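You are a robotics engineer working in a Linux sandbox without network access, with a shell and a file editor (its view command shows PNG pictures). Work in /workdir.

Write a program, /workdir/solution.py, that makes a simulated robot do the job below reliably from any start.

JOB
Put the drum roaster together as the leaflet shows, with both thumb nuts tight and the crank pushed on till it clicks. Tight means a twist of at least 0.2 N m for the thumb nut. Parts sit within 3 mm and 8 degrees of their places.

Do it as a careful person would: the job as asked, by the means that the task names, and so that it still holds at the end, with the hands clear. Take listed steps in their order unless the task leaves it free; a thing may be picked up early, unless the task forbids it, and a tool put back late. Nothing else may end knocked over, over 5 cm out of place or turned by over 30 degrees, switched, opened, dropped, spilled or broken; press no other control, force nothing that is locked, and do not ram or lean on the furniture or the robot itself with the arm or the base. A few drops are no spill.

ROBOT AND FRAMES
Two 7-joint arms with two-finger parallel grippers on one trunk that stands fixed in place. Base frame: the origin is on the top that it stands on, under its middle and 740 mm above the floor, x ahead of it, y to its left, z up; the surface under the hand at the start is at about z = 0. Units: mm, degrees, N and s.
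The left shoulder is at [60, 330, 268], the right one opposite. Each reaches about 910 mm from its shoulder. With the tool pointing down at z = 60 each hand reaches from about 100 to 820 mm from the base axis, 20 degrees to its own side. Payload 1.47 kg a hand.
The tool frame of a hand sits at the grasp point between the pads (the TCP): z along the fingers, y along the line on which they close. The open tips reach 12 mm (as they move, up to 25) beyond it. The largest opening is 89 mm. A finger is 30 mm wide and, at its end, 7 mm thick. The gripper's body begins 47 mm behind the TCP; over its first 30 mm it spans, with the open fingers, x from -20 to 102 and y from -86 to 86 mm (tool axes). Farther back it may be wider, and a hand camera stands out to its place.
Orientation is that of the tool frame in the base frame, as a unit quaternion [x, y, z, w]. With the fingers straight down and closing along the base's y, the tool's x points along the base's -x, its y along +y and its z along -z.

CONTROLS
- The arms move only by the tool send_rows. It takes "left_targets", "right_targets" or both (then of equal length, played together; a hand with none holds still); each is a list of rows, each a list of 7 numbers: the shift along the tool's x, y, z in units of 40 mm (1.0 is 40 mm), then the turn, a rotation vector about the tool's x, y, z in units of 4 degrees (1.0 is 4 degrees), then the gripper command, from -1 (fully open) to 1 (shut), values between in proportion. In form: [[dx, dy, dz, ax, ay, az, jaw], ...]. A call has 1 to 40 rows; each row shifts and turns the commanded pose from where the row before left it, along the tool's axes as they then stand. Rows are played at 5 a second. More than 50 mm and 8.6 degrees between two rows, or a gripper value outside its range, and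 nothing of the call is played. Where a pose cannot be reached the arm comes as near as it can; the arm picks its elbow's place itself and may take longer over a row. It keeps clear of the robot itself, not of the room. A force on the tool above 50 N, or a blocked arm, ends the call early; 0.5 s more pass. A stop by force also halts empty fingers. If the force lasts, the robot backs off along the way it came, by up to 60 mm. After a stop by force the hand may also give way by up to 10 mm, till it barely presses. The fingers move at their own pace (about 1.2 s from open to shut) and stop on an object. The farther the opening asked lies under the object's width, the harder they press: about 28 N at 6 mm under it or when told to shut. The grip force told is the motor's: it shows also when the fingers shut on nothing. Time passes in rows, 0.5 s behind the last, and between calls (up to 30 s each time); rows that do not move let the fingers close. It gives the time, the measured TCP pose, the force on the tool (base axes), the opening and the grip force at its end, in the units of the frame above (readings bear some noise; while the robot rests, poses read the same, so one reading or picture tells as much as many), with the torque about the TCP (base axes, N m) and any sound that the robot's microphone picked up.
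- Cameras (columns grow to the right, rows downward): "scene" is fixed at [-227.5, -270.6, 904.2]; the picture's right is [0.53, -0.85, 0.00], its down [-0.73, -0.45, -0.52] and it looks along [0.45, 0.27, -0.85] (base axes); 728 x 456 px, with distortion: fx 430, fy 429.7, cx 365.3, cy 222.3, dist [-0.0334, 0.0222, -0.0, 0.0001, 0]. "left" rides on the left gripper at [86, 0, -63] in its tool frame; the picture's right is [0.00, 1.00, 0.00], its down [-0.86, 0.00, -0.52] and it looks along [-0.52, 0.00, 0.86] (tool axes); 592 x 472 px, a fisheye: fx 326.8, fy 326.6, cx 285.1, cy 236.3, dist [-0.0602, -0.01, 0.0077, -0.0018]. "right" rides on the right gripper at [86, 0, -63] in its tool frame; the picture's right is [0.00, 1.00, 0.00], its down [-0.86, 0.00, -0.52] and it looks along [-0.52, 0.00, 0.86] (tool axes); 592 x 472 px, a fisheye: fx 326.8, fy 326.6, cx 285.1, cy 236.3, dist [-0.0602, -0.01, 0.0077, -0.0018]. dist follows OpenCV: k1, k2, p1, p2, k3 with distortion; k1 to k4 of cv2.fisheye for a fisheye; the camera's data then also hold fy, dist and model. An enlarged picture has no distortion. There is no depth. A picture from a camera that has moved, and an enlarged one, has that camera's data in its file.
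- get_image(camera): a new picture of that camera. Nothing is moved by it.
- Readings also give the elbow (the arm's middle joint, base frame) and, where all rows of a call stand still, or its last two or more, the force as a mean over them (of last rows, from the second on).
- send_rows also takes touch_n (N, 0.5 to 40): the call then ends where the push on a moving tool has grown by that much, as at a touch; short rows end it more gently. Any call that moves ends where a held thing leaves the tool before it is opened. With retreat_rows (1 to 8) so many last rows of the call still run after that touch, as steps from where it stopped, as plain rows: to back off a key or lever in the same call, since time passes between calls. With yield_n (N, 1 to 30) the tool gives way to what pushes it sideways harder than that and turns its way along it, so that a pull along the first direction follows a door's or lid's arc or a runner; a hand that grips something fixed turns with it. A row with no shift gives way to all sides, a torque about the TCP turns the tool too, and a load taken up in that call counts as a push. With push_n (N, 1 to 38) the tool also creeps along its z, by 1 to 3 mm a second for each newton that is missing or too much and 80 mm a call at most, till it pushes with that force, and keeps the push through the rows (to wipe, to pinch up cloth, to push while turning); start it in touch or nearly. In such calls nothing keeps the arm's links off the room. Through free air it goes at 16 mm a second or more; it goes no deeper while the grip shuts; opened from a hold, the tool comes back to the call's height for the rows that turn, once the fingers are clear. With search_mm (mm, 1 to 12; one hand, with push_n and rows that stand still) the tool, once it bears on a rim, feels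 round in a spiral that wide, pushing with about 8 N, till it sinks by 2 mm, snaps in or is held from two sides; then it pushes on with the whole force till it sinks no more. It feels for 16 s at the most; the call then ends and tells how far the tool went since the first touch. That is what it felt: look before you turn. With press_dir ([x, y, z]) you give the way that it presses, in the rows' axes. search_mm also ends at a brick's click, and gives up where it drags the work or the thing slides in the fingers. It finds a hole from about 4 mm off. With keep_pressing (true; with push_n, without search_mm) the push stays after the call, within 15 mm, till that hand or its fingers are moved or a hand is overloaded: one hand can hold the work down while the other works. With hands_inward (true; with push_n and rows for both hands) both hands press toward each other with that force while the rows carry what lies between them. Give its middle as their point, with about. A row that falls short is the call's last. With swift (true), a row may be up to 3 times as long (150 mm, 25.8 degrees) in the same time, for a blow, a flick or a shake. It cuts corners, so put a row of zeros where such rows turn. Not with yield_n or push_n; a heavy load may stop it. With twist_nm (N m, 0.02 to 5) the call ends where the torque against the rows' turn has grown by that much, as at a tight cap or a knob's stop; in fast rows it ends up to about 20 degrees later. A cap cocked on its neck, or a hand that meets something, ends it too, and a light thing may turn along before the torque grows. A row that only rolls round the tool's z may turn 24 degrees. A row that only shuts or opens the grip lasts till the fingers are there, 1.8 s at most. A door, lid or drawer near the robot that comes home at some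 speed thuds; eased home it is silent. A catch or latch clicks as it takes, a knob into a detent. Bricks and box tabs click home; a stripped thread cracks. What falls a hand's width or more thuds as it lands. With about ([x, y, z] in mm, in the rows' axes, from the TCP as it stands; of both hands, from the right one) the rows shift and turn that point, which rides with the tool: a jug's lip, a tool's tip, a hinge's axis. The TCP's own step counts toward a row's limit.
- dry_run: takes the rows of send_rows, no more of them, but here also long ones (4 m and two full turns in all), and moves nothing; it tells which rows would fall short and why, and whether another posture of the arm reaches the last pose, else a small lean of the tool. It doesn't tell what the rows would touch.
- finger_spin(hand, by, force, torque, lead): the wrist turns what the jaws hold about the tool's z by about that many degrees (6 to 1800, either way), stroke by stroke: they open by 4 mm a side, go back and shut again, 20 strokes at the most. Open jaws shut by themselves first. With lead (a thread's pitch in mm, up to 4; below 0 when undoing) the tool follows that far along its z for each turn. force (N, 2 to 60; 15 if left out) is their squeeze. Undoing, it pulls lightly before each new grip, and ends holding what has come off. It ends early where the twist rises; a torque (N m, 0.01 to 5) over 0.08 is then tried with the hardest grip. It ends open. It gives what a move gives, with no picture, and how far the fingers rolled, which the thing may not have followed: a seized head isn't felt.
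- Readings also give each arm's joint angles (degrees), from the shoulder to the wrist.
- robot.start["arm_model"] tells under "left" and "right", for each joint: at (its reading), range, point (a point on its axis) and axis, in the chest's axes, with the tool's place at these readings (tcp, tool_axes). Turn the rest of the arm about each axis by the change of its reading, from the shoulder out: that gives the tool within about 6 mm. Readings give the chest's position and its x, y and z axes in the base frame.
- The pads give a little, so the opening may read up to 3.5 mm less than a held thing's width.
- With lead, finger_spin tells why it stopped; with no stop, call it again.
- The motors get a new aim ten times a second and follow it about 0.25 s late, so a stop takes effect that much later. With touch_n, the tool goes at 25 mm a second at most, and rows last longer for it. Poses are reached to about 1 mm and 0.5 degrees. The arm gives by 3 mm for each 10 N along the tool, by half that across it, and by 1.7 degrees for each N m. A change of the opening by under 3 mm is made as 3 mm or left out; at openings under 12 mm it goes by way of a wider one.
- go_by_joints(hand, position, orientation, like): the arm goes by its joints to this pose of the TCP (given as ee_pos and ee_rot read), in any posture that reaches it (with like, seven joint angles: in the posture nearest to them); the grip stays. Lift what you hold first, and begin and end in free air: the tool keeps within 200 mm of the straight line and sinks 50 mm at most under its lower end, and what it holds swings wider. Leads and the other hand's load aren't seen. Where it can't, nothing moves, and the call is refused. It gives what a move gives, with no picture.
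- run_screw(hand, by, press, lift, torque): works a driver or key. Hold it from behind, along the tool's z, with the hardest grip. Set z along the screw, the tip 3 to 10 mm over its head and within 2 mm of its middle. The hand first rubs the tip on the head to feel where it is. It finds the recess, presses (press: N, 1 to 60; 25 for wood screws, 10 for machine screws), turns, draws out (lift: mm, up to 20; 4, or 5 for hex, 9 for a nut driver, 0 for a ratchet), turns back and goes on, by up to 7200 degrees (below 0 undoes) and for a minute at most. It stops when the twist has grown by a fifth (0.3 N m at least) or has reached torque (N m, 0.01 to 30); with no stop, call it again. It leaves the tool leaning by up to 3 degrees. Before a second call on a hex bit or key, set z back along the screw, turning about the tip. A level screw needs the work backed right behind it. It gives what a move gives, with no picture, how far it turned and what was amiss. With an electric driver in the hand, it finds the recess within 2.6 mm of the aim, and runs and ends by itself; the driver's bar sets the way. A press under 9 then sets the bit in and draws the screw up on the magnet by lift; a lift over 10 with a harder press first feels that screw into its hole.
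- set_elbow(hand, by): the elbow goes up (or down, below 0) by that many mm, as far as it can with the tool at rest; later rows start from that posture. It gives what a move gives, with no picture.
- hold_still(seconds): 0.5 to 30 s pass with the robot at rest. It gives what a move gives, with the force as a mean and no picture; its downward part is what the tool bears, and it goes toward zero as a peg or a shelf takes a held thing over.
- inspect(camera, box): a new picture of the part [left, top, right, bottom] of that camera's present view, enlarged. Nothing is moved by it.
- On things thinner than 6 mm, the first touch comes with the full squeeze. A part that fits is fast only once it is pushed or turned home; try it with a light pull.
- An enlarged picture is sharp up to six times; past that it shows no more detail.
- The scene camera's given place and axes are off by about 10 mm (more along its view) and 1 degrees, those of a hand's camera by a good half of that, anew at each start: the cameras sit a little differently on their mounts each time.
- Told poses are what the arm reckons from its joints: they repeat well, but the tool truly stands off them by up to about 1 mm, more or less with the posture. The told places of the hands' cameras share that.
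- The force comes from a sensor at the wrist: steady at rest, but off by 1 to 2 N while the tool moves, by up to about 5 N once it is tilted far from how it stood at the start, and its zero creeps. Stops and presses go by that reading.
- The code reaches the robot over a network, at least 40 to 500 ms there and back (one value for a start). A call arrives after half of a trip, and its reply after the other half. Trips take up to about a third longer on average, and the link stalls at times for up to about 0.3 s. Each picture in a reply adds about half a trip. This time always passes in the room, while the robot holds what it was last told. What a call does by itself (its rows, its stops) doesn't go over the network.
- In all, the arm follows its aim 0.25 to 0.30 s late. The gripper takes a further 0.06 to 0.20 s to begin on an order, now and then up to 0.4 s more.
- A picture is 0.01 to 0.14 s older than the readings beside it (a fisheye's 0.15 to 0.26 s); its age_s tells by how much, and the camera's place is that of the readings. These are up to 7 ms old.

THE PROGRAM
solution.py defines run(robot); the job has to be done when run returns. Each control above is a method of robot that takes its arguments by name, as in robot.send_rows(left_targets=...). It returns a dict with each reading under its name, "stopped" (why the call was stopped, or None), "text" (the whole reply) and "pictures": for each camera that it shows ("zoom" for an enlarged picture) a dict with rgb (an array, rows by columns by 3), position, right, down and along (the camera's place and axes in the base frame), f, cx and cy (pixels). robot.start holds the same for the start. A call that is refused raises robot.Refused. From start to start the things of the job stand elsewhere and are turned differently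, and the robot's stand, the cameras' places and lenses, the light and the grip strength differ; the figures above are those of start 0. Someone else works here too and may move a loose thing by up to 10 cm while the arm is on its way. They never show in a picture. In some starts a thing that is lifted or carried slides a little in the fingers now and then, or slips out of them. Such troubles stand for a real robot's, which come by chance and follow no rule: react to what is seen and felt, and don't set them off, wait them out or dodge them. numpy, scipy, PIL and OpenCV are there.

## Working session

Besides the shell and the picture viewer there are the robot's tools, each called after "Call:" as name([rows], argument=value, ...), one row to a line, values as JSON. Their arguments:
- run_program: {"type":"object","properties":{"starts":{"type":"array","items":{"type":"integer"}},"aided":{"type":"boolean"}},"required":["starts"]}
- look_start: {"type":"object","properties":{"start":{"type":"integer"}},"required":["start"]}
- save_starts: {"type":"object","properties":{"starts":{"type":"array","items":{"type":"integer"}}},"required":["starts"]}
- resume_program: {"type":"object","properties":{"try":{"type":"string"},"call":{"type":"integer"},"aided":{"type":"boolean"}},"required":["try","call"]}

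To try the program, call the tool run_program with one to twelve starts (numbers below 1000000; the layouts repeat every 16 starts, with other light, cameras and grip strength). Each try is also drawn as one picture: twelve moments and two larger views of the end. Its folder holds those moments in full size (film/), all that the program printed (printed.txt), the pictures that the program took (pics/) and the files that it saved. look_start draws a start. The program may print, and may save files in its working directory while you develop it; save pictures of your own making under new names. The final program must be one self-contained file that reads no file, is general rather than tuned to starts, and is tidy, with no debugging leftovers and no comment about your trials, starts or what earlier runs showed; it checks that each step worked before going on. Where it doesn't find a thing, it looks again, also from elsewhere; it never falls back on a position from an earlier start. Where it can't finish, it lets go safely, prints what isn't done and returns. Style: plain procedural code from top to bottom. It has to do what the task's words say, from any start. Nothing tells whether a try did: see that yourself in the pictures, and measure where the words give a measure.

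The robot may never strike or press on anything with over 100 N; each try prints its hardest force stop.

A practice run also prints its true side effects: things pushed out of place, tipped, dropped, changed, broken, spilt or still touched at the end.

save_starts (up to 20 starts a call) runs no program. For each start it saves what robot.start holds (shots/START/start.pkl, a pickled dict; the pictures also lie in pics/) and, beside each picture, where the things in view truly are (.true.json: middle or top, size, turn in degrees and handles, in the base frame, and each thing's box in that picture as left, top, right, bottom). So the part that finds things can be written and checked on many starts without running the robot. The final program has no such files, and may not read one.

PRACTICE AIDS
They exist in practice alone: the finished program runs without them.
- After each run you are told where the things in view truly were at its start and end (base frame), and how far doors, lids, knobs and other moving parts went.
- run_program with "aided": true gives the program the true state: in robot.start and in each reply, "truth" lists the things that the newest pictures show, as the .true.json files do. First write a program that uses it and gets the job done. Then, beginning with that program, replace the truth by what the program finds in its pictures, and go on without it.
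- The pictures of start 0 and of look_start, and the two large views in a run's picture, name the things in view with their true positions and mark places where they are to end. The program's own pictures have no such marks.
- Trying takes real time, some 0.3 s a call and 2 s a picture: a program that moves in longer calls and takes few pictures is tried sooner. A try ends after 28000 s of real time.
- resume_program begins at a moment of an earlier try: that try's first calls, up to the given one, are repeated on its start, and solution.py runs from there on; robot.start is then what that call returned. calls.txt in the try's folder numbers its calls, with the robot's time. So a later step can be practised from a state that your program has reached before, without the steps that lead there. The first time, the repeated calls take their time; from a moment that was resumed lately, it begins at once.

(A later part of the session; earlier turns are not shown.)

```bash
cd /workdir && ls && ls runs | tail -20 && wc -l src/* dev_wrap.py && for s in 16 21 28 25; do echo == $s; grep 'Trouble\|later\|inspect' runs/014_start$s/log.txt | cut -c1-200 | head -60; done
```

```text
build.sh
dev_wrap.py
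ex.py
fitter.py
geo.py
h.py
lay.py
lib0.py
m1.py
m2.py
m3.py
m4.py
pics
runs
sheet.py
shots
show.py
solution.py
src
start0
t1.py
t2.py
t3.py
t4.py
t5.py
t6.py
t7.py
t8.py
v
x1.py
x2.py
004_start12
005_start12
006_start0
007_start1
007_start10
007_start14
007_start4
007_start7
008_start11
008_start8
009_start11
010_start11
010_start8
011_start8
012_start8
013_start8
014_start16
014_start21
014_start25
014_start28
  289 src/a_base.py
  183 src/b_vision.py
  148 src/c_detect.py
  296 src/d_arms.py
  130 src/e_survey.py
  266 src/f_handling.py
  189 src/g_job.py
   78 dev_wrap.py
 1579 total
== 16
[92 139]   inspect pan [-0.96  0.53 -0.17  0.22 -0.02  0.03] 0.64
[137 213]   inspect burner [ 0.41  0.67 -0.68  0.08  0.04  0.  ] 0.9
[184 293]   inspect ring [-0.14  0.12  0.42 -0.   -0.04 -0.  ] 0.91
[184 293] later cap -99 4
[204 327] later cap 6 None
[204 327] later nut 3 None
[204 327] later nut 14 None
[204 327] later crank -2 None
[232 369]   inspect screen [-0.86 -0.31 -0.92 -0.3   0.43 -0.13] 0.77
[259 408]   inspect drum [-0.52  0.16 -0.12  0.    0.22  0.2 ] 0.73
[284 445]   inspect cap [ 0.45 -0.22  0.   -0.27 -0.15 -0.16] 0.87
[330 533] Trouble: the left hand did not get through: out of reach.
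[398 644] Trouble: the cap is nowhere to be seen.
[462 754] Trouble: the cap is nowhere to be seen.
[526 861] Trouble: the cap is nowhere to be seen.
[590 968] Trouble: the cap is nowhere to be seen.
[654 1073] Trouble: the cap is nowhere to be seen.
[718 1178] Trouble: the cap is nowhere to be seen.
== 21
[73 121] Trouble: the pan is not where it was.
[108 175]   inspect pan [ 0.69  1.22 -0.58  0.03 -0.1   0.18] 0.64
[138 224]   inspect burner [ 0.07  0.66 -0.26  0.15 -0.02  0.  ] 0.86
[182 291]   inspect ring [-0.49  1.01  0.13 -0.02 -0.05  0.  ] 0.88
[182 291] later cap 13 None
[182 291] later cap -1 6
[205 332] later nut 15 None
[205 332] later nut 8 None
[205 332] later crank 14 None
[248 402]   inspect screen [ 0.05  0.67 -0.19  0.15  0.12 -0.04] 0.82
[277 446]   inspect drum [-0.56 -0.8  -0.66 -0.    0.13 -0.03] 0.74
[301 485]   inspect cap [ 0.54 -0.2  -0.19 -0.33 -0.23 -0.05] 0.87
[344 552]   inspect cap [ 0.52  0.15  0.48 -0.56 -0.74  0.62] 0.84
[374 757]   inspect nut [-0.14 -0.24  0.32 -0.1  -0.34 -0.  ] 0.83
[431 1023]   inspect nut [-0.31 -0.16  0.44  0.01  0.16 -0.  ] 0.81
[454 1059]   inspect crank [ 0.8   0.58  0.3   0.41 -0.21 -0.34] 0.36
[454 1059] Trouble: the crank does not sit in its place.
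[520 1180] Trouble: the crank is nowhere to be seen.
[585 1302] Trouble: the crank is nowhere to be seen.
[650 1428] Trouble: the crank is nowhere to be seen.
[715 1556] Trouble: the crank is nowhere to be seen.
[780 1679] Trouble: the crank is nowhere to be seen.
[845 1802] Trouble: the crank is nowhere to be seen.
== 28
[90 144]   inspect pan [-0.97  0.84 -0.21  0.13 -0.1  -0.24] 0.65
[115 186]   inspect burner [ 0.88  1.04 -0.85 -0.01 -0.08  0.  ] 0.83
[144 235]   inspect ring [-0.43 -0.3   0.22 -0.09  0.06 -0.  ] 0.87
[144 235] later cap 3 None
[144 235] later cap 15 None
[144 235] later nut 13 None
[144 235] later nut 8 None
[144 235] later crank 15 None
[168 276]   inspect screen [ 0.43  0.53 -0.48 -0.16 -0.04 -0.05] 0.89
[198 322]   inspect drum [ 0.06 -0.13 -0.18  0.    0.22  0.28] 0.77
[226 366]   inspect cap [-0.68 -0.48 -0.25 -0.31  0.03  0.1 ] 0.89
[270 442]   inspect cap [ 0.59 -0.47 -0.03 -0.41 -0.56  0.16] 0.82
[298 642]   inspect nut [-0.18  0.19  0.36 -0.54  0.31 -0.  ] 0.84
[307 661] Trouble: the nut is not where it was.
[349 894]   inspect nut [-0.07 -0.42  0.01  0.62 -0.06 -0.  ] 0.84
[377 944]   inspect crank [ 0.42  0.43  0.06 -0.92 -0.46 -0.16] 0.39
[377 944] Trouble: the crank does not sit in its place.
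[441 1066] Trouble: the crank is nowhere to be seen.
[502 1183] Trouble: the crank is nowhere to be seen.
[562 1302] Trouble: the crank is nowhere to be seen.
[622 1421] Trouble: the crank is nowhere to be seen.
[683 1541] Trouble: the crank is nowhere to be seen.
[743 1659] Trouble: the crank is nowhere to be seen.
== 25
[91 156]   inspect pan [-1.01  0.58 -0.42  0.09 -0.1  -0.13] 0.62
[117 201]   inspect burner [ 0.6   0.65 -0.39  0.13  0.07  0.  ] 0.88
[146 251]   inspect ring [-0.44  0.65  0.43 -0.07  0.13 -0.  ] 0.84
[146 251] later cap 14 None
[146 251] later cap 13 None
[146 251] later nut 4 None
[146 251] later nut -99 4
[166 296] later crank 13 None
[214 380]   inspect screen [ 0.24  0.53 -0.43  0.09 -0.18 -0.39] 0.84
[244 430]   inspect drum [-0.21  0.42  0.2   0.    0.21 -0.01] 0.73
[270 477]   inspect cap [-0.08 -1.1   0.2   0.37 -0.22 -0.11] 0.88
[295 516]   inspect cap [ 0.06  0.36 -0.04 -0.01 -0.59  0.1 ] 0.81
[323 726]   inspect nut [ 0.42 -0.18  0.1  -0.59 -0.33  0.  ] 0.82
[371 975]   inspect nut [-0.32 -0.33  0.27  0.31  0.06  0.  ] 0.83
[394 1012]   inspect crank [ 1.99 -1.32 -0.85  0.09 -0.03  0.46] 0.72
```

```bash
cd /workdir && cat src/a_base.py src/b_vision.py
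```

```text
"""Assemble the drum roaster.

The hand cameras are calibrated on the roaster's stand and the bench is surveyed. Then each part is
located closely, picked up, measured in the hand, lined up with its seat, lowered by touch and checked.
Lengths are in mm, angles in degrees, and poses are 4 x 4 matrices in the base frame.
"""
import functools
import itertools

import cv2
import numpy as np
from scipy.optimize import least_squares
from scipy.spatial.distance import cdist
from scipy.spatial.transform import Rotation

HANDS = ("right", "left")
AXES = np.eye(3)
state = {}


class Trouble(Exception):
    """A step did not work out."""


def attempt(action, *arguments):
    """Carry out an action and tell whether it worked."""
    try:
        action(*arguments)
    except (Trouble, state["robot"].Refused) as trouble:
        print(f"Trouble: {trouble}.")
        return False
    return True


# ---------------------------------------------------------------- poses

def frame(at=(0, 0, 0), rx=0.0, ry=0.0, rz=0.0):
    """A pose at a point, turned about x, then y, then z."""
    pose = np.eye(4)
    pose[:3, 3] = at
    for axis, angle in zip(AXES, (rx, ry, rz)):
        if angle:
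            pose[:3, :3] = cv2.Rodrigues(axis * np.radians(angle))[0] @ pose[:3, :3]
    return pose


def twist(vector):
    """A pose from a shift and a rotation vector."""
    pose = frame(vector[:3])
    pose[:3, :3] = cv2.Rodrigues(np.radians(np.asarray(vector[3:], float)))[0]
    return pose


def untwist(pose):
    return np.r_[pose[:3, 3], Rotation.from_matrix(pose[:3, :3]).as_rotvec(degrees=True)]


def inverse(pose):
    return np.linalg.inv(pose)


def transform(pose, points):
    return np.asarray(points, float) @ pose[:3, :3].T + pose[:3, 3]


def shifted(pose, by):
    return frame(by) @ pose


def raised(pose, by):
    return shifted(pose, (0, 0, by))


def heading(pose):
    return np.degrees(np.arctan2(pose[1, 0], pose[0, 0]))


def gap(a, b):
    """Distance and angle between two poses."""
    difference = untwist(inverse(a) @ b)
    return np.linalg.norm(difference[:3]), np.linalg.norm(difference[3:])


def angle_between(a, b):
    return np.degrees(np.arccos(np.clip(a @ b, -1, 1)))


def span(limit, step):
    count = int(limit / step + 1e-6)
    return np.arange(-count, count + 1) * float(step)


# ---------------------------------------------------------------- shapes
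# A shape holds points on its sharp edges with their directions, points on the axes of its round
# faces (for their outlines) and convex solids, each given by its bounding planes.

def shape(*pieces):
    return {key: np.concatenate([np.zeros((0, width))] + [piece[key] for piece in pieces if key in piece])
            for key, width in (("edges", 6), ("rounds", 9))} | {
        "solids": [solid for piece in pieces for solid in piece.get("solids", [])]}


def line(a, b, spacing):
    a, b = np.array(a, float), np.array(b, float)
    length = np.linalg.norm(b - a)
    count = max(1, int(length / spacing))
    share = (np.arange(count)[:, None] + 0.5) / count
    return {"edges": np.c_[a + share * (b - a), np.tile((b - a) / length, (count, 1))]}


def rectangle(x0, x1, y0, y1, z, spacing):
    corners = [(x0, y0, z), (x1, y0, z), (x1, y1, z), (x0, y1, z)]
    return shape(*[line(corners[i - 1], corners[i], spacing) for i in range(4)])


def circle(centre, radius, spacing, axis=2):
    u, v = AXES[(axis + 1) % 3], AXES[(axis + 2) % 3]
    a = np.linspace(0, 2 * np.pi, max(8, int(2 * np.pi * radius / spacing)), endpoint=False)[:, None]
    return {"edges": np.c_[centre + radius * (np.cos(a) * u + np.sin(a) * v), np.cos(a) * v - np.sin(a) * u]}


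def block(x0, x1, y0, y1, z0, z1):
    low, high = np.minimum([x0, y0, z0], [x1, y1, z1]), np.maximum([x0, y0, z0], [x1, y1, z1])
    return {"solids": [np.r_[np.c_[AXES, -high], np.c_[-AXES, low]]]}


def box(x0, x1, y0, y1, z0, z1, spacing):
    uprights = [line((x, y, z0), (x, y, z1), spacing) for x in (x0, x1) for y in (y0, y1)]
    return shape(rectangle(x0, x1, y0, y1, z0, spacing), rectangle(x0, x1, y0, y1, z1, spacing),
                 block(x0, x1, y0, y1, z0, z1), *uprights)


def turned(origin, profile, spacing, axis=2, smooth=()):
    """A body of revolution from (height, radius) pairs; the pairs listed in smooth show no edge."""
    origin, along = np.array(origin, float), AXES[axis]
    a = np.arange(20)[:, None] * np.pi / 10
    around = np.cos(a) * AXES[(axis + 1) % 3] + np.sin(a) * AXES[(axis + 2) % 3]
    pieces = [circle(origin + t * along, r, spacing, axis) for i, (t, r) in enumerate(profile) if i not in smooth]
    for (t0, r0), (t1, r1) in zip(profile, profile[1:]):
        if t1 == t0:
            continue
        slope, count = (r1 - r0) / (t1 - t0), int((t1 - t0) / spacing)
        normals = around - slope * along
        sides = np.c_[normals, -normals @ (origin + t0 * along) - 0.988 * r0] / np.hypot(1, slope)
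        ends = [np.r_[along, -origin[axis] - t1], np.r_[-along, origin[axis] + t0]]
        rounds = [np.r_[origin + (t0 + s * (t1 - t0)) * along, along, r0 + s * (r1 - r0), slope, side]
                  for s in (np.arange(count) + 0.5) / max(count, 1) for side in (-1, 1) if abs(slope) < 0.5]
        pieces.append({"solids": [np.r_[sides, ends]], "rounds": np.reshape(rounds, (-1, 9))})
    return shape(*pieces)


def solids_at(form, pose):
    back = inverse(pose)
    return [solid @ back for solid in form["solids"]]


def solids_of(thing):
    return solids_at(SHAPES[thing["kind"]], thing["pose"])


def points_of(thing):
    return transform(thing["pose"], SHAPES[thing["kind"]]["edges"][:, :3])


def per_solid(solids, points):
    """The distance (a safe lower bound) of each point from each solid."""
    planes = np.concatenate(solids)
    starts = np.cumsum([0] + [len(solid) for solid in solids[:-1]])
    return np.maximum.reduceat(planes[:, :3] @ points.T + planes[:, 3:], starts)


def distances(solids, points):
    return per_solid(solids, points).min(0) if solids else np.full(len(points), 1e3)


def hidden(solids, points, eye):
    """Which points the solids hide from the eye."""
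    covered = np.zeros(len(points), bool)
    for planes in solids:
        a = points @ planes[:, :3].T + planes[:, 3] + 0.15
        b = planes[:, :3] @ eye + planes[:, 3] + 0.15
        t = a / np.where(a == b, 1e-9, a - b)
        enter = np.where((a > 0) & (b <= 0), t, 0).max(1)
        leave = np.where((a <= 0) & (b > 0), t, 1).min(1)
        covered |= (enter < leave) & ~((a > 0) & (b > 0)).any(1)
    return covered


# ---------------------------------------------------------------- the roaster
# The stand's x runs along the drum toward the crank, its y toward the back, its z up from its plate.

PLATE, POST_TOP, STUD_TOP, POST_X, PIN_Y, DRUM_REST = 6.0, 118.5, 146.6, 85.0, 18.0, 52.0


def rail(x0, x1, y0, y1, top):
    return shape(box(x0, x1, y0, y1, 0, top - 1.5, 7), rectangle(x0 + 1.5, x1 - 1.5, y0 + 1.5, y1 - 1.5, top, 7))


def stand_shape():
    pieces = [rectangle(-108.5, 108.5, -58.5, 70.3, 0, 7), block(-108.5, 108.5, -58.5, 70.3, -PLATE, 0),
              rectangle(-35, 35, -56, -39.9, 0.2, 3), rail(-30, 30, 30, 36, 6.7), rail(-30, 30, -36, -30, 6.7)]
    for side in (-1, 1):
        x = side * POST_X
        pieces += [circle((side * 100.9, y, 0.6), 2.65, 1.5) for y in (-50, 61.9)]
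        pieces += [rail(side * 39 - 11, side * 39 + 11, y, y + 7, 15.7) for y in (46, 57)]
        pieces += [rail(side * 59 - 3, side * 59 + 3, -20, 20, 6.7),
                   box(x - 6.8, x + 6.8, -27.8, 27.8, 0, 114, 7),
                   box(x - 6.8, x + 6.8, -27.8, -5.5, 114, POST_TOP, 2.5),
                   box(x - 6.8, x + 6.8, 5.5, 27.8, 114, POST_TOP, 2.5),
                   turned((x, -PIN_Y, 0), [(POST_TOP, 3), (126.1, 3), (128.6, 1.8)], 1.2, smooth=[1]),
                   turned((x, PIN_Y, 0), [(POST_TOP, 3), (133, 3), (145.1, 3), (STUD_TOP, 2)], 1.2, smooth=[2])]
    return shape(*pieces)


SPLINE = turned((0, 0, 0), [(101.2, 4), (114.5, 4), (117, 2.8)], 1.5, axis=0, smooth=[0, 1])
SHAPES = {
    "stand": stand_shape(),
    "pan": shape(*[box(s * 52.4, s * 54.7, -28.7, 28.7, 0, 17.6, 3) for s in (-1, 1)],
                 *[box(-52.4, 52.4, s * 26.6, s * 28.7, 0, 17.6, 3) for s in (-1, 1)],
                 block(-54.7, 54.7, -28.7, 28.7, 0, 3), circle((0, 0, 9), 22.5, 3), circle((0, 0, 9), 25, 3)),
    "burner": shape(turned((0, 0, 0), [(0, 21), (29.2, 21), (32.2, 18), (32.2, 12), (39.5, 12), (40.8, 10.85)], 2.5),
                    circle((0, 0, 41), 7.9, 2.5)),
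    "ring": shape(turned((0, 0, 0), [(0, 17.4), (18, 17.4)], 2), circle((0, 0, 18), 14.45, 2)),
    "screen": shape(rectangle(-61.6, 61.6, 10.4, 13, 94.7, 2), box(-61.6, 61.6, 10.4, 13, 0, 94.7, 9),
                    *[rectangle(s * 59.3, s * 61.6, -12.6, 10.4, 94.7, 2) for s in (-1, 1)],
                    *[box(s * 59.3, s * 61.6, -12.6, 10.4, 0, 94.7, 9) for s in (-1, 1)]),
    "drum": shape(turned((0, 0, 0), [(-50, 43), (-48, 45), (48, 45), (50, 43)], 5, axis=0),
                  *[circle((x, 0, 0), 45, 5, axis=0) for x in (-40, 40)],
                  turned((0, 0, 0), [(-99.4, 5), (-76.5, 5), (-76.5, 11), (-50, 11)], 2, axis=0),
                  turned((0, 0, 0), [(50, 11), (76.5, 11), (76.5, 5), (101.2, 5)], 2, axis=0), SPLINE),
    "spline": SPLINE,
    "cap": shape(box(-7.8, 7.8, -26.75, 26.75, 0.15, 13.85, 2), *[circle((0, y, 14), 3.8, 1.2) for y in (-PIN_Y, PIN_Y)]),
    "nut": shape(turned((0, 0, 0), [(4, 12.4), (14, 12)], 1.5), circle((0, 0, 14), 3.35, 1)),
    "crank": shape(turned((0, 0, 0), [(0, 11), (18, 11), (21, 10)], 2, axis=0, smooth=[1]),
                   circle((0, 0, 0), 4.6, 2, axis=0), box(1, 6.8, 9, 61.7, -6.8, 6.8, 2.5),
                   turned((0, 54, 0), [(7, 7), (14, 10), (45, 11), (56, 9), (59, 5)], 2.5, axis=0, smooth=[1, 2, 4])),
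    "drum rest": box(-40, 40, -32, 32, 0, 12, 10),
    "leaflet": shape({"solids": [np.r_[block(-215, 215, 0, 195, 0, 268)["solids"][0], [[0, -0.892, 0.452, 0]]]]}),
}


# ---------------------------------------------------------------- the hand

def tip_depth(opening):
    """How far the fingertips reach beyond the TCP."""
    return np.interp(opening, [0, 16, 30, 45, 60, 70, 89], [24.8, 25.3, 24.9, 23.5, 21.2, 18.9, 12.3])


def finger_boxes(opening):
    tip, inner = tip_depth(opening), opening / 2
    return [(x0, x1, side * y0, side * y1, z0, z1) for side in (-1, 1) for x0, x1, y0, y1, z0, z1 in (
        (-15.3, 15.3, inner, inner + 7, tip - 42, tip),
        (-8.5, 8.5, inner + 7, inner + 13, tip - 42, tip - 10),
        (-14, 14, inner + 2, inner + 19, -47, tip - 39),
        (-9, 9, inner + 19, inner + 35, -65, tip - 47),
        (-9, 9, inner + 35, 53 + 0.39 * opening, -68 - 0.2 * opening, tip - 57))]


BODY_BOXES = [(-21, 29, -52, 52, -80, -45), (-38, 38, -52, 52, -185, -80), (-56, -38, -20, 20, -116, -79),
              (38, 78, -7, 7, -125, -82), (75, 110, -16, 16, -95, -47)]


TRUNK = shape(turned((0, 0, 0), [(0, 48), (45, 48), (45, 38), (90, 38), (90, 22), (650, 22), (650, 40), (900, 40)], 50),
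              block(-125, 80, -27, 27, 85, 112),
              *[turned((60, y, 0), [(0, 65), (12, 65)], 50) for y in (-330, 330)],
              *[block(-60, 20, y - 35, y + 35, 0, 60) for y in (-330, 330)])


@functools.cache
def hand_shape(opening):
    """The hand's solids, and points all over its surface, in the tool frame."""
    boxes, skin = finger_boxes(opening) + BODY_BOXES, []
    for x0, x1, y0, y1, z0, z1 in boxes:
        spacing = 10 if z1 > -40 else 20
        ticks = [np.linspace(a, b, 2 + int(abs(b - a) / spacing)) for a, b in ((x0, x1), (y0, y1), (z0, z1))]
        grid = np.stack(np.meshgrid(*ticks, indexing="ij"), -1)
        outer = np.ones(grid.shape[:3], bool)
        outer[1:-1, 1:-1, 1:-1] = False
        skin.append(grid[outer])
    return shape(*[block(*limits) for limits in boxes]) | {"skin": np.concatenate(skin)}


def finger_solids(tool, opening):
    """The fingers, a little enlarged, as things that block the view."""
    boxes = [block(x0 - 1.5, x1 + 1.5, min(y0, y1) - 1.5, max(y0, y1) + 1.5, z0, z1 + 1.5)
             for x0, x1, y0, y1, z0, z1 in finger_boxes(opening)]
    return solids_at(shape(*boxes, block(*BODY_BOXES[0])), tool)


# ---------------------------------------------------------------- cameras

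def make_view(picture, hand):
    """A picture with the told pose of its camera and the state of the hand."""
    told = frame(picture["position"])
    told[:3, :3] = Rotation.from_matrix(np.array([picture["right"], picture["down"], picture["along"]]).T).as_matrix()
    return dict(picture, hand=hand, told=told, tool=tool_pose(hand), opening=opening_of(hand))


def camera_pose(view):
    return view["told"] @ state["mount"][view["hand"]]


def project(view, points):
    camera = camera_pose(view)
    local = (points - camera[:3, 3]) @ camera[:3, :3]
    if view.get("model") != "fisheye":
        return local[..., :2] / np.maximum(local[..., 2:], 1e-3) * view["f"] + [view["cx"], view["cy"]]
    radius = np.linalg.norm(local[..., :2], axis=-1) + 1e-9
    angle = np.minimum(np.arctan2(radius, local[..., 2]), 1.4)
    bent = angle * np.polyval([*view["dist"][::-1], 1], angle ** 2)
    return local[..., :2] * (bent / radius)[..., None] * [view["f"], view["fy"]] + [view["cx"], view["cy"]]


def in_picture(view, pixels):
    height, width = view["rgb"].shape[:2]
    inside = ((pixels > 4) & (pixels < [width - 5, height - 5])).all(-1)
    if view.get("model") == "fisheye":
        inside &= np.linalg.norm(pixels - [view["cx"], view["cy"]], axis=-1) < 0.92 * view["f"]
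    return inside


def sample(image, pixels):
    pixels = np.clip(pixels, -10, 2000).astype(np.float32)
    return cv2.remap(image, pixels[..., 0], pixels[..., 1], cv2.INTER_LINEAR, borderMode=cv2.BORDER_REPLICATE)


def unobstructed(view):
    """Per pixel, whether the camera sees past its own hand."""
    if "free" not in view:
        view["free"] = np.ones(view["rgb"].shape[:2], np.float32)
        for limits in finger_boxes(view["opening"]) + BODY_BOXES[:1]:
            points = transform(view["tool"], box(*limits, 8)["edges"][:, :3])
            cv2.fillConvexPoly(view["free"], cv2.convexHull(project(view, points).astype(np.int32)), 0)
        view["free"] = cv2.erode(view["free"], np.ones((21, 21)))
    return view["free"]


def wide_view(hand):
    return make_view(state["robot"].get_image(camera=hand)["pictures"][hand], hand)


def close_view(hand, points, margin=10):
    """An enlarged picture of the given points, with a margin in mm."""
    lens = state["lens"][hand]
    now = dict(lens, told=tool_pose(hand) @ inverse(lens["tool"]) @ lens["told"])
    pixels = project(now, np.asarray(points, float))
    pad = margin * lens["f"] / np.linalg.norm(np.mean(points, 0) - now["told"][:3, 3])
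    limit = np.array(lens["rgb"].shape[1::-1]) - 1
    low = np.clip(pixels.min(0) - pad, 0, limit - 60)
    high = np.clip(pixels.max(0) + pad, low + 60, limit)
    reply = state["robot"].inspect(camera=hand, box=[int(v) for v in (*low, *high)])
    return make_view(reply["pictures"]["zoom"], hand)


# ---------------------------------------------------------------- fitting shapes to pictures

def tones(view):
    if "tones" not in view:
        view["tones"] = cv2.GaussianBlur(np.sqrt(view["rgb"].astype(np.float32) + 8) * 20, (0, 0), 0.8)
    return view["tones"]


def outline(form, pose, view, blockers=()):
    """The points of a shape's edges that a view shows, their edge normals in it, and its pixels per mm."""
    eye = camera_pose(view)[:3, 3]
    local_eye = transform(inverse(pose), eye)
    centre, axis, (radius, slope, side) = form["rounds"][:, :3], form["rounds"][:, 3:6], form["rounds"][:, 6:].T
    height = ((local_eye - centre) * axis).sum(1)
    toward = local_eye - centre - height[:, None] * axis
    reach = np.linalg.norm(toward, axis=1) + 1e-9
    cosine = np.clip((radius + slope * height) / reach, -1, 1)
    outward = (cosine[:, None] * toward + (side * np.sqrt(1 - cosine ** 2))[:, None] * np.cross(axis, toward))
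    outward /= reach[:, None]
    points = np.r_[form["edges"][:, :3], centre + radius[:, None] * outward]
    tangents = np.r_[form["edges"][:, 3:], axis + slope[:, None] * outward]
    world = transform(pose, points)
    pixels = project(view, world)
    along = project(view, transform(pose, points + 0.1 * tangents)) - pixels
    length = np.linalg.norm(along, axis=1)
    scale = view["f"] / np.linalg.norm(world - eye, axis=1)
    keep = np.flatnonzero(in_picture(view, pixels) & (length > 0.02 * scale))
    keep = keep[~hidden(form["solids"], points[keep], local_eye)]
    keep = keep[~hidden(finger_solids(view["tool"], view["opening"]) + list(blockers), world[keep], eye)]
    return points[keep], (along[keep] / length[keep, None]) @ [[0, 1], [-1, 0]], scale[keep]


def edges_across(view, pixels, normals, reach):
    """Offsets (pixels) and strengths (0 to 1) of the picture's edges along each normal."""
    steps = np.arange(-reach - 3, reach + 4, dtype=float)
    paths = pixels[:, None] + steps[None, :, None] * normals[:, None]
    sideways = (normals @ [[0, 1], [-1, 0]])[:, None]
    profile = sum(sample(tones(view), paths + k * sideways) for k in (-2, 0, 2)) / 3
    slope = np.linalg.norm(profile[:, 2:] - profile[:, :-2], axis=2) / 2
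    before, peak, after = slope[:, :-2], slope[:, 1:-1], slope[:, 2:]
    is_edge = (peak >= before) & (peak > after) & (peak > 2) & (peak > 0.15 * peak.max(1, keepdims=True))
    offsets = steps[2:-2] + 0.5 * (before - after) / np.minimum(before - 2 * peak + after, -1e-6)
    return np.where(is_edge, offsets, 1e3), np.where(is_edge, np.minimum(peak / 12, 1), 0)


def fit(kind, pose, views, freedom, reaches=(3, 1.5, 0.8, 0.5), blockers=(), pivot=None):
    """Refine a pose so that the shape's edges meet those in the views.

    freedom holds the expected errors along and about the axes of the pivot (the pose itself if left out).
    Returns the pose and the share of the edge points that found an edge.
    """
    pivot = pose if pivot is None else pivot
    relative, prior, change = inverse(pivot) @ pose, np.asarray(freedom, float) ** -2, np.zeros(6)
    for reach in reaches:
        slopes, offsets, strengths, pixel_sizes = [], [], [], []
        poses = [pivot @ twist(change + nudge) @ relative for nudge in np.r_[np.zeros((1, 6)), 0.01 * np.eye(6)]]
        for view in views:
            points, normals, scale = outline(SHAPES[kind], poses[0], view, blockers)
            if len(points) < 5:
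                continue
            pixels = np.array([project(view, transform(p, points)) for p in poses])
            slopes.append(((pixels[1:] - pixels[0]) * normals).sum(2).T / 0.01 / scale[:, None])
            offset, strength = edges_across(view, pixels[0], normals, int(max(2, reach * scale.mean())) + 1)
            offsets.append(offset / scale[:, None])
            strengths.append(strength)
            pixel_sizes.append(1 / scale)
        if sum(len(s) for s in slopes) < 15:
            return pose, 0.0
        width = max(o.shape[1] for o in offsets)
        offsets, strengths = [np.concatenate([np.pad(a, ((0, 0), (0, width - a.shape[1]))) for a in arrays])
                              for arrays in (offsets, strengths)]
        slopes, pixel_sizes = np.concatenate(slopes), np.concatenate(pixel_sizes)
        rows, move = np.arange(len(slopes)), np.zeros(6)
        for tolerance in np.geomspace(reach, reach / 3, 7):
            spread = np.hypot(tolerance, 0.6 * pixel_sizes)
            weights = strengths * np.exp(-0.5 * ((offsets - (slopes @ move)[:, None]) / spread[:, None]) ** 2)
            best = weights.argmax(1)
            weight = weights[rows, best]
            weighted = slopes.T * (0.2 * weight / spread ** 2)
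            move = np.linalg.solve(weighted @ slopes + np.diag(prior), weighted @ offsets[rows, best] - prior * change)
        change += move
    return pivot @ twist(change) @ relative, float(weight.mean())


def edge_field(view, blur):
    """Per pixel, how clearly an edge runs there and which way (as the doubled angle)."""
    key = ("field", round(max(blur, 0.7), 1))
    if key not in view:
        smooth = cv2.GaussianBlur(tones(view), (0, 0), max(0.5, key[1] / 3))
        gx, gy = (cv2.Sobel(smooth, cv2.CV_32F, dx, 1 - dx) / 8 for dx in (1, 0))
        xx, yy, xy = (gx * gx).sum(2), (gy * gy).sum(2), (gx * gy).sum(2)
        view[key] = cv2.GaussianBlur(np.dstack([xx - yy, 2 * xy]) / (xx + yy + 16)[..., None], (0, 0), key[1])
    return view[key]


def match(kind, pose, views, shifts, turns, blockers=(), pivot=None):
    """The best of a grid of shifts along the pivot's axes and turns about its z."""
    pivot = pose if pivot is None else pivot
    grid = np.array(list(itertools.product(*shifts)), float) @ pivot[:3, :3].T
    step = max(ticks[1] - ticks[0] for ticks in shifts[:2] if len(ticks) > 1)
    best = (-np.inf, pose)
    for turn in turns:
        turned_pose = pivot @ frame(rz=turn) @ inverse(pivot) @ pose
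        total = np.zeros(len(grid))
        for view in views:
            points, normals, scale = outline(SHAPES[kind], turned_pose, view, blockers)
            if len(points) < 5:
                continue
            few = np.linspace(0, len(points) - 1, min(len(points), 250)).astype(int)
            pixels = project(view, transform(turned_pose, points[few]) + grid[:, None])
            field = sample(edge_field(view, 0.4 * step * scale.mean()), pixels) * in_picture(view, pixels)[..., None]
            nx, ny = normals[few].T
            total += (field * np.c_[nx * nx - ny * ny, 2 * nx * ny]).sum(2).mean(1) * len(points)
        if total.max() > best[0]:
            best = (total.max(), shifted(turned_pose, grid[total.argmax()]))
    return best[1]
```

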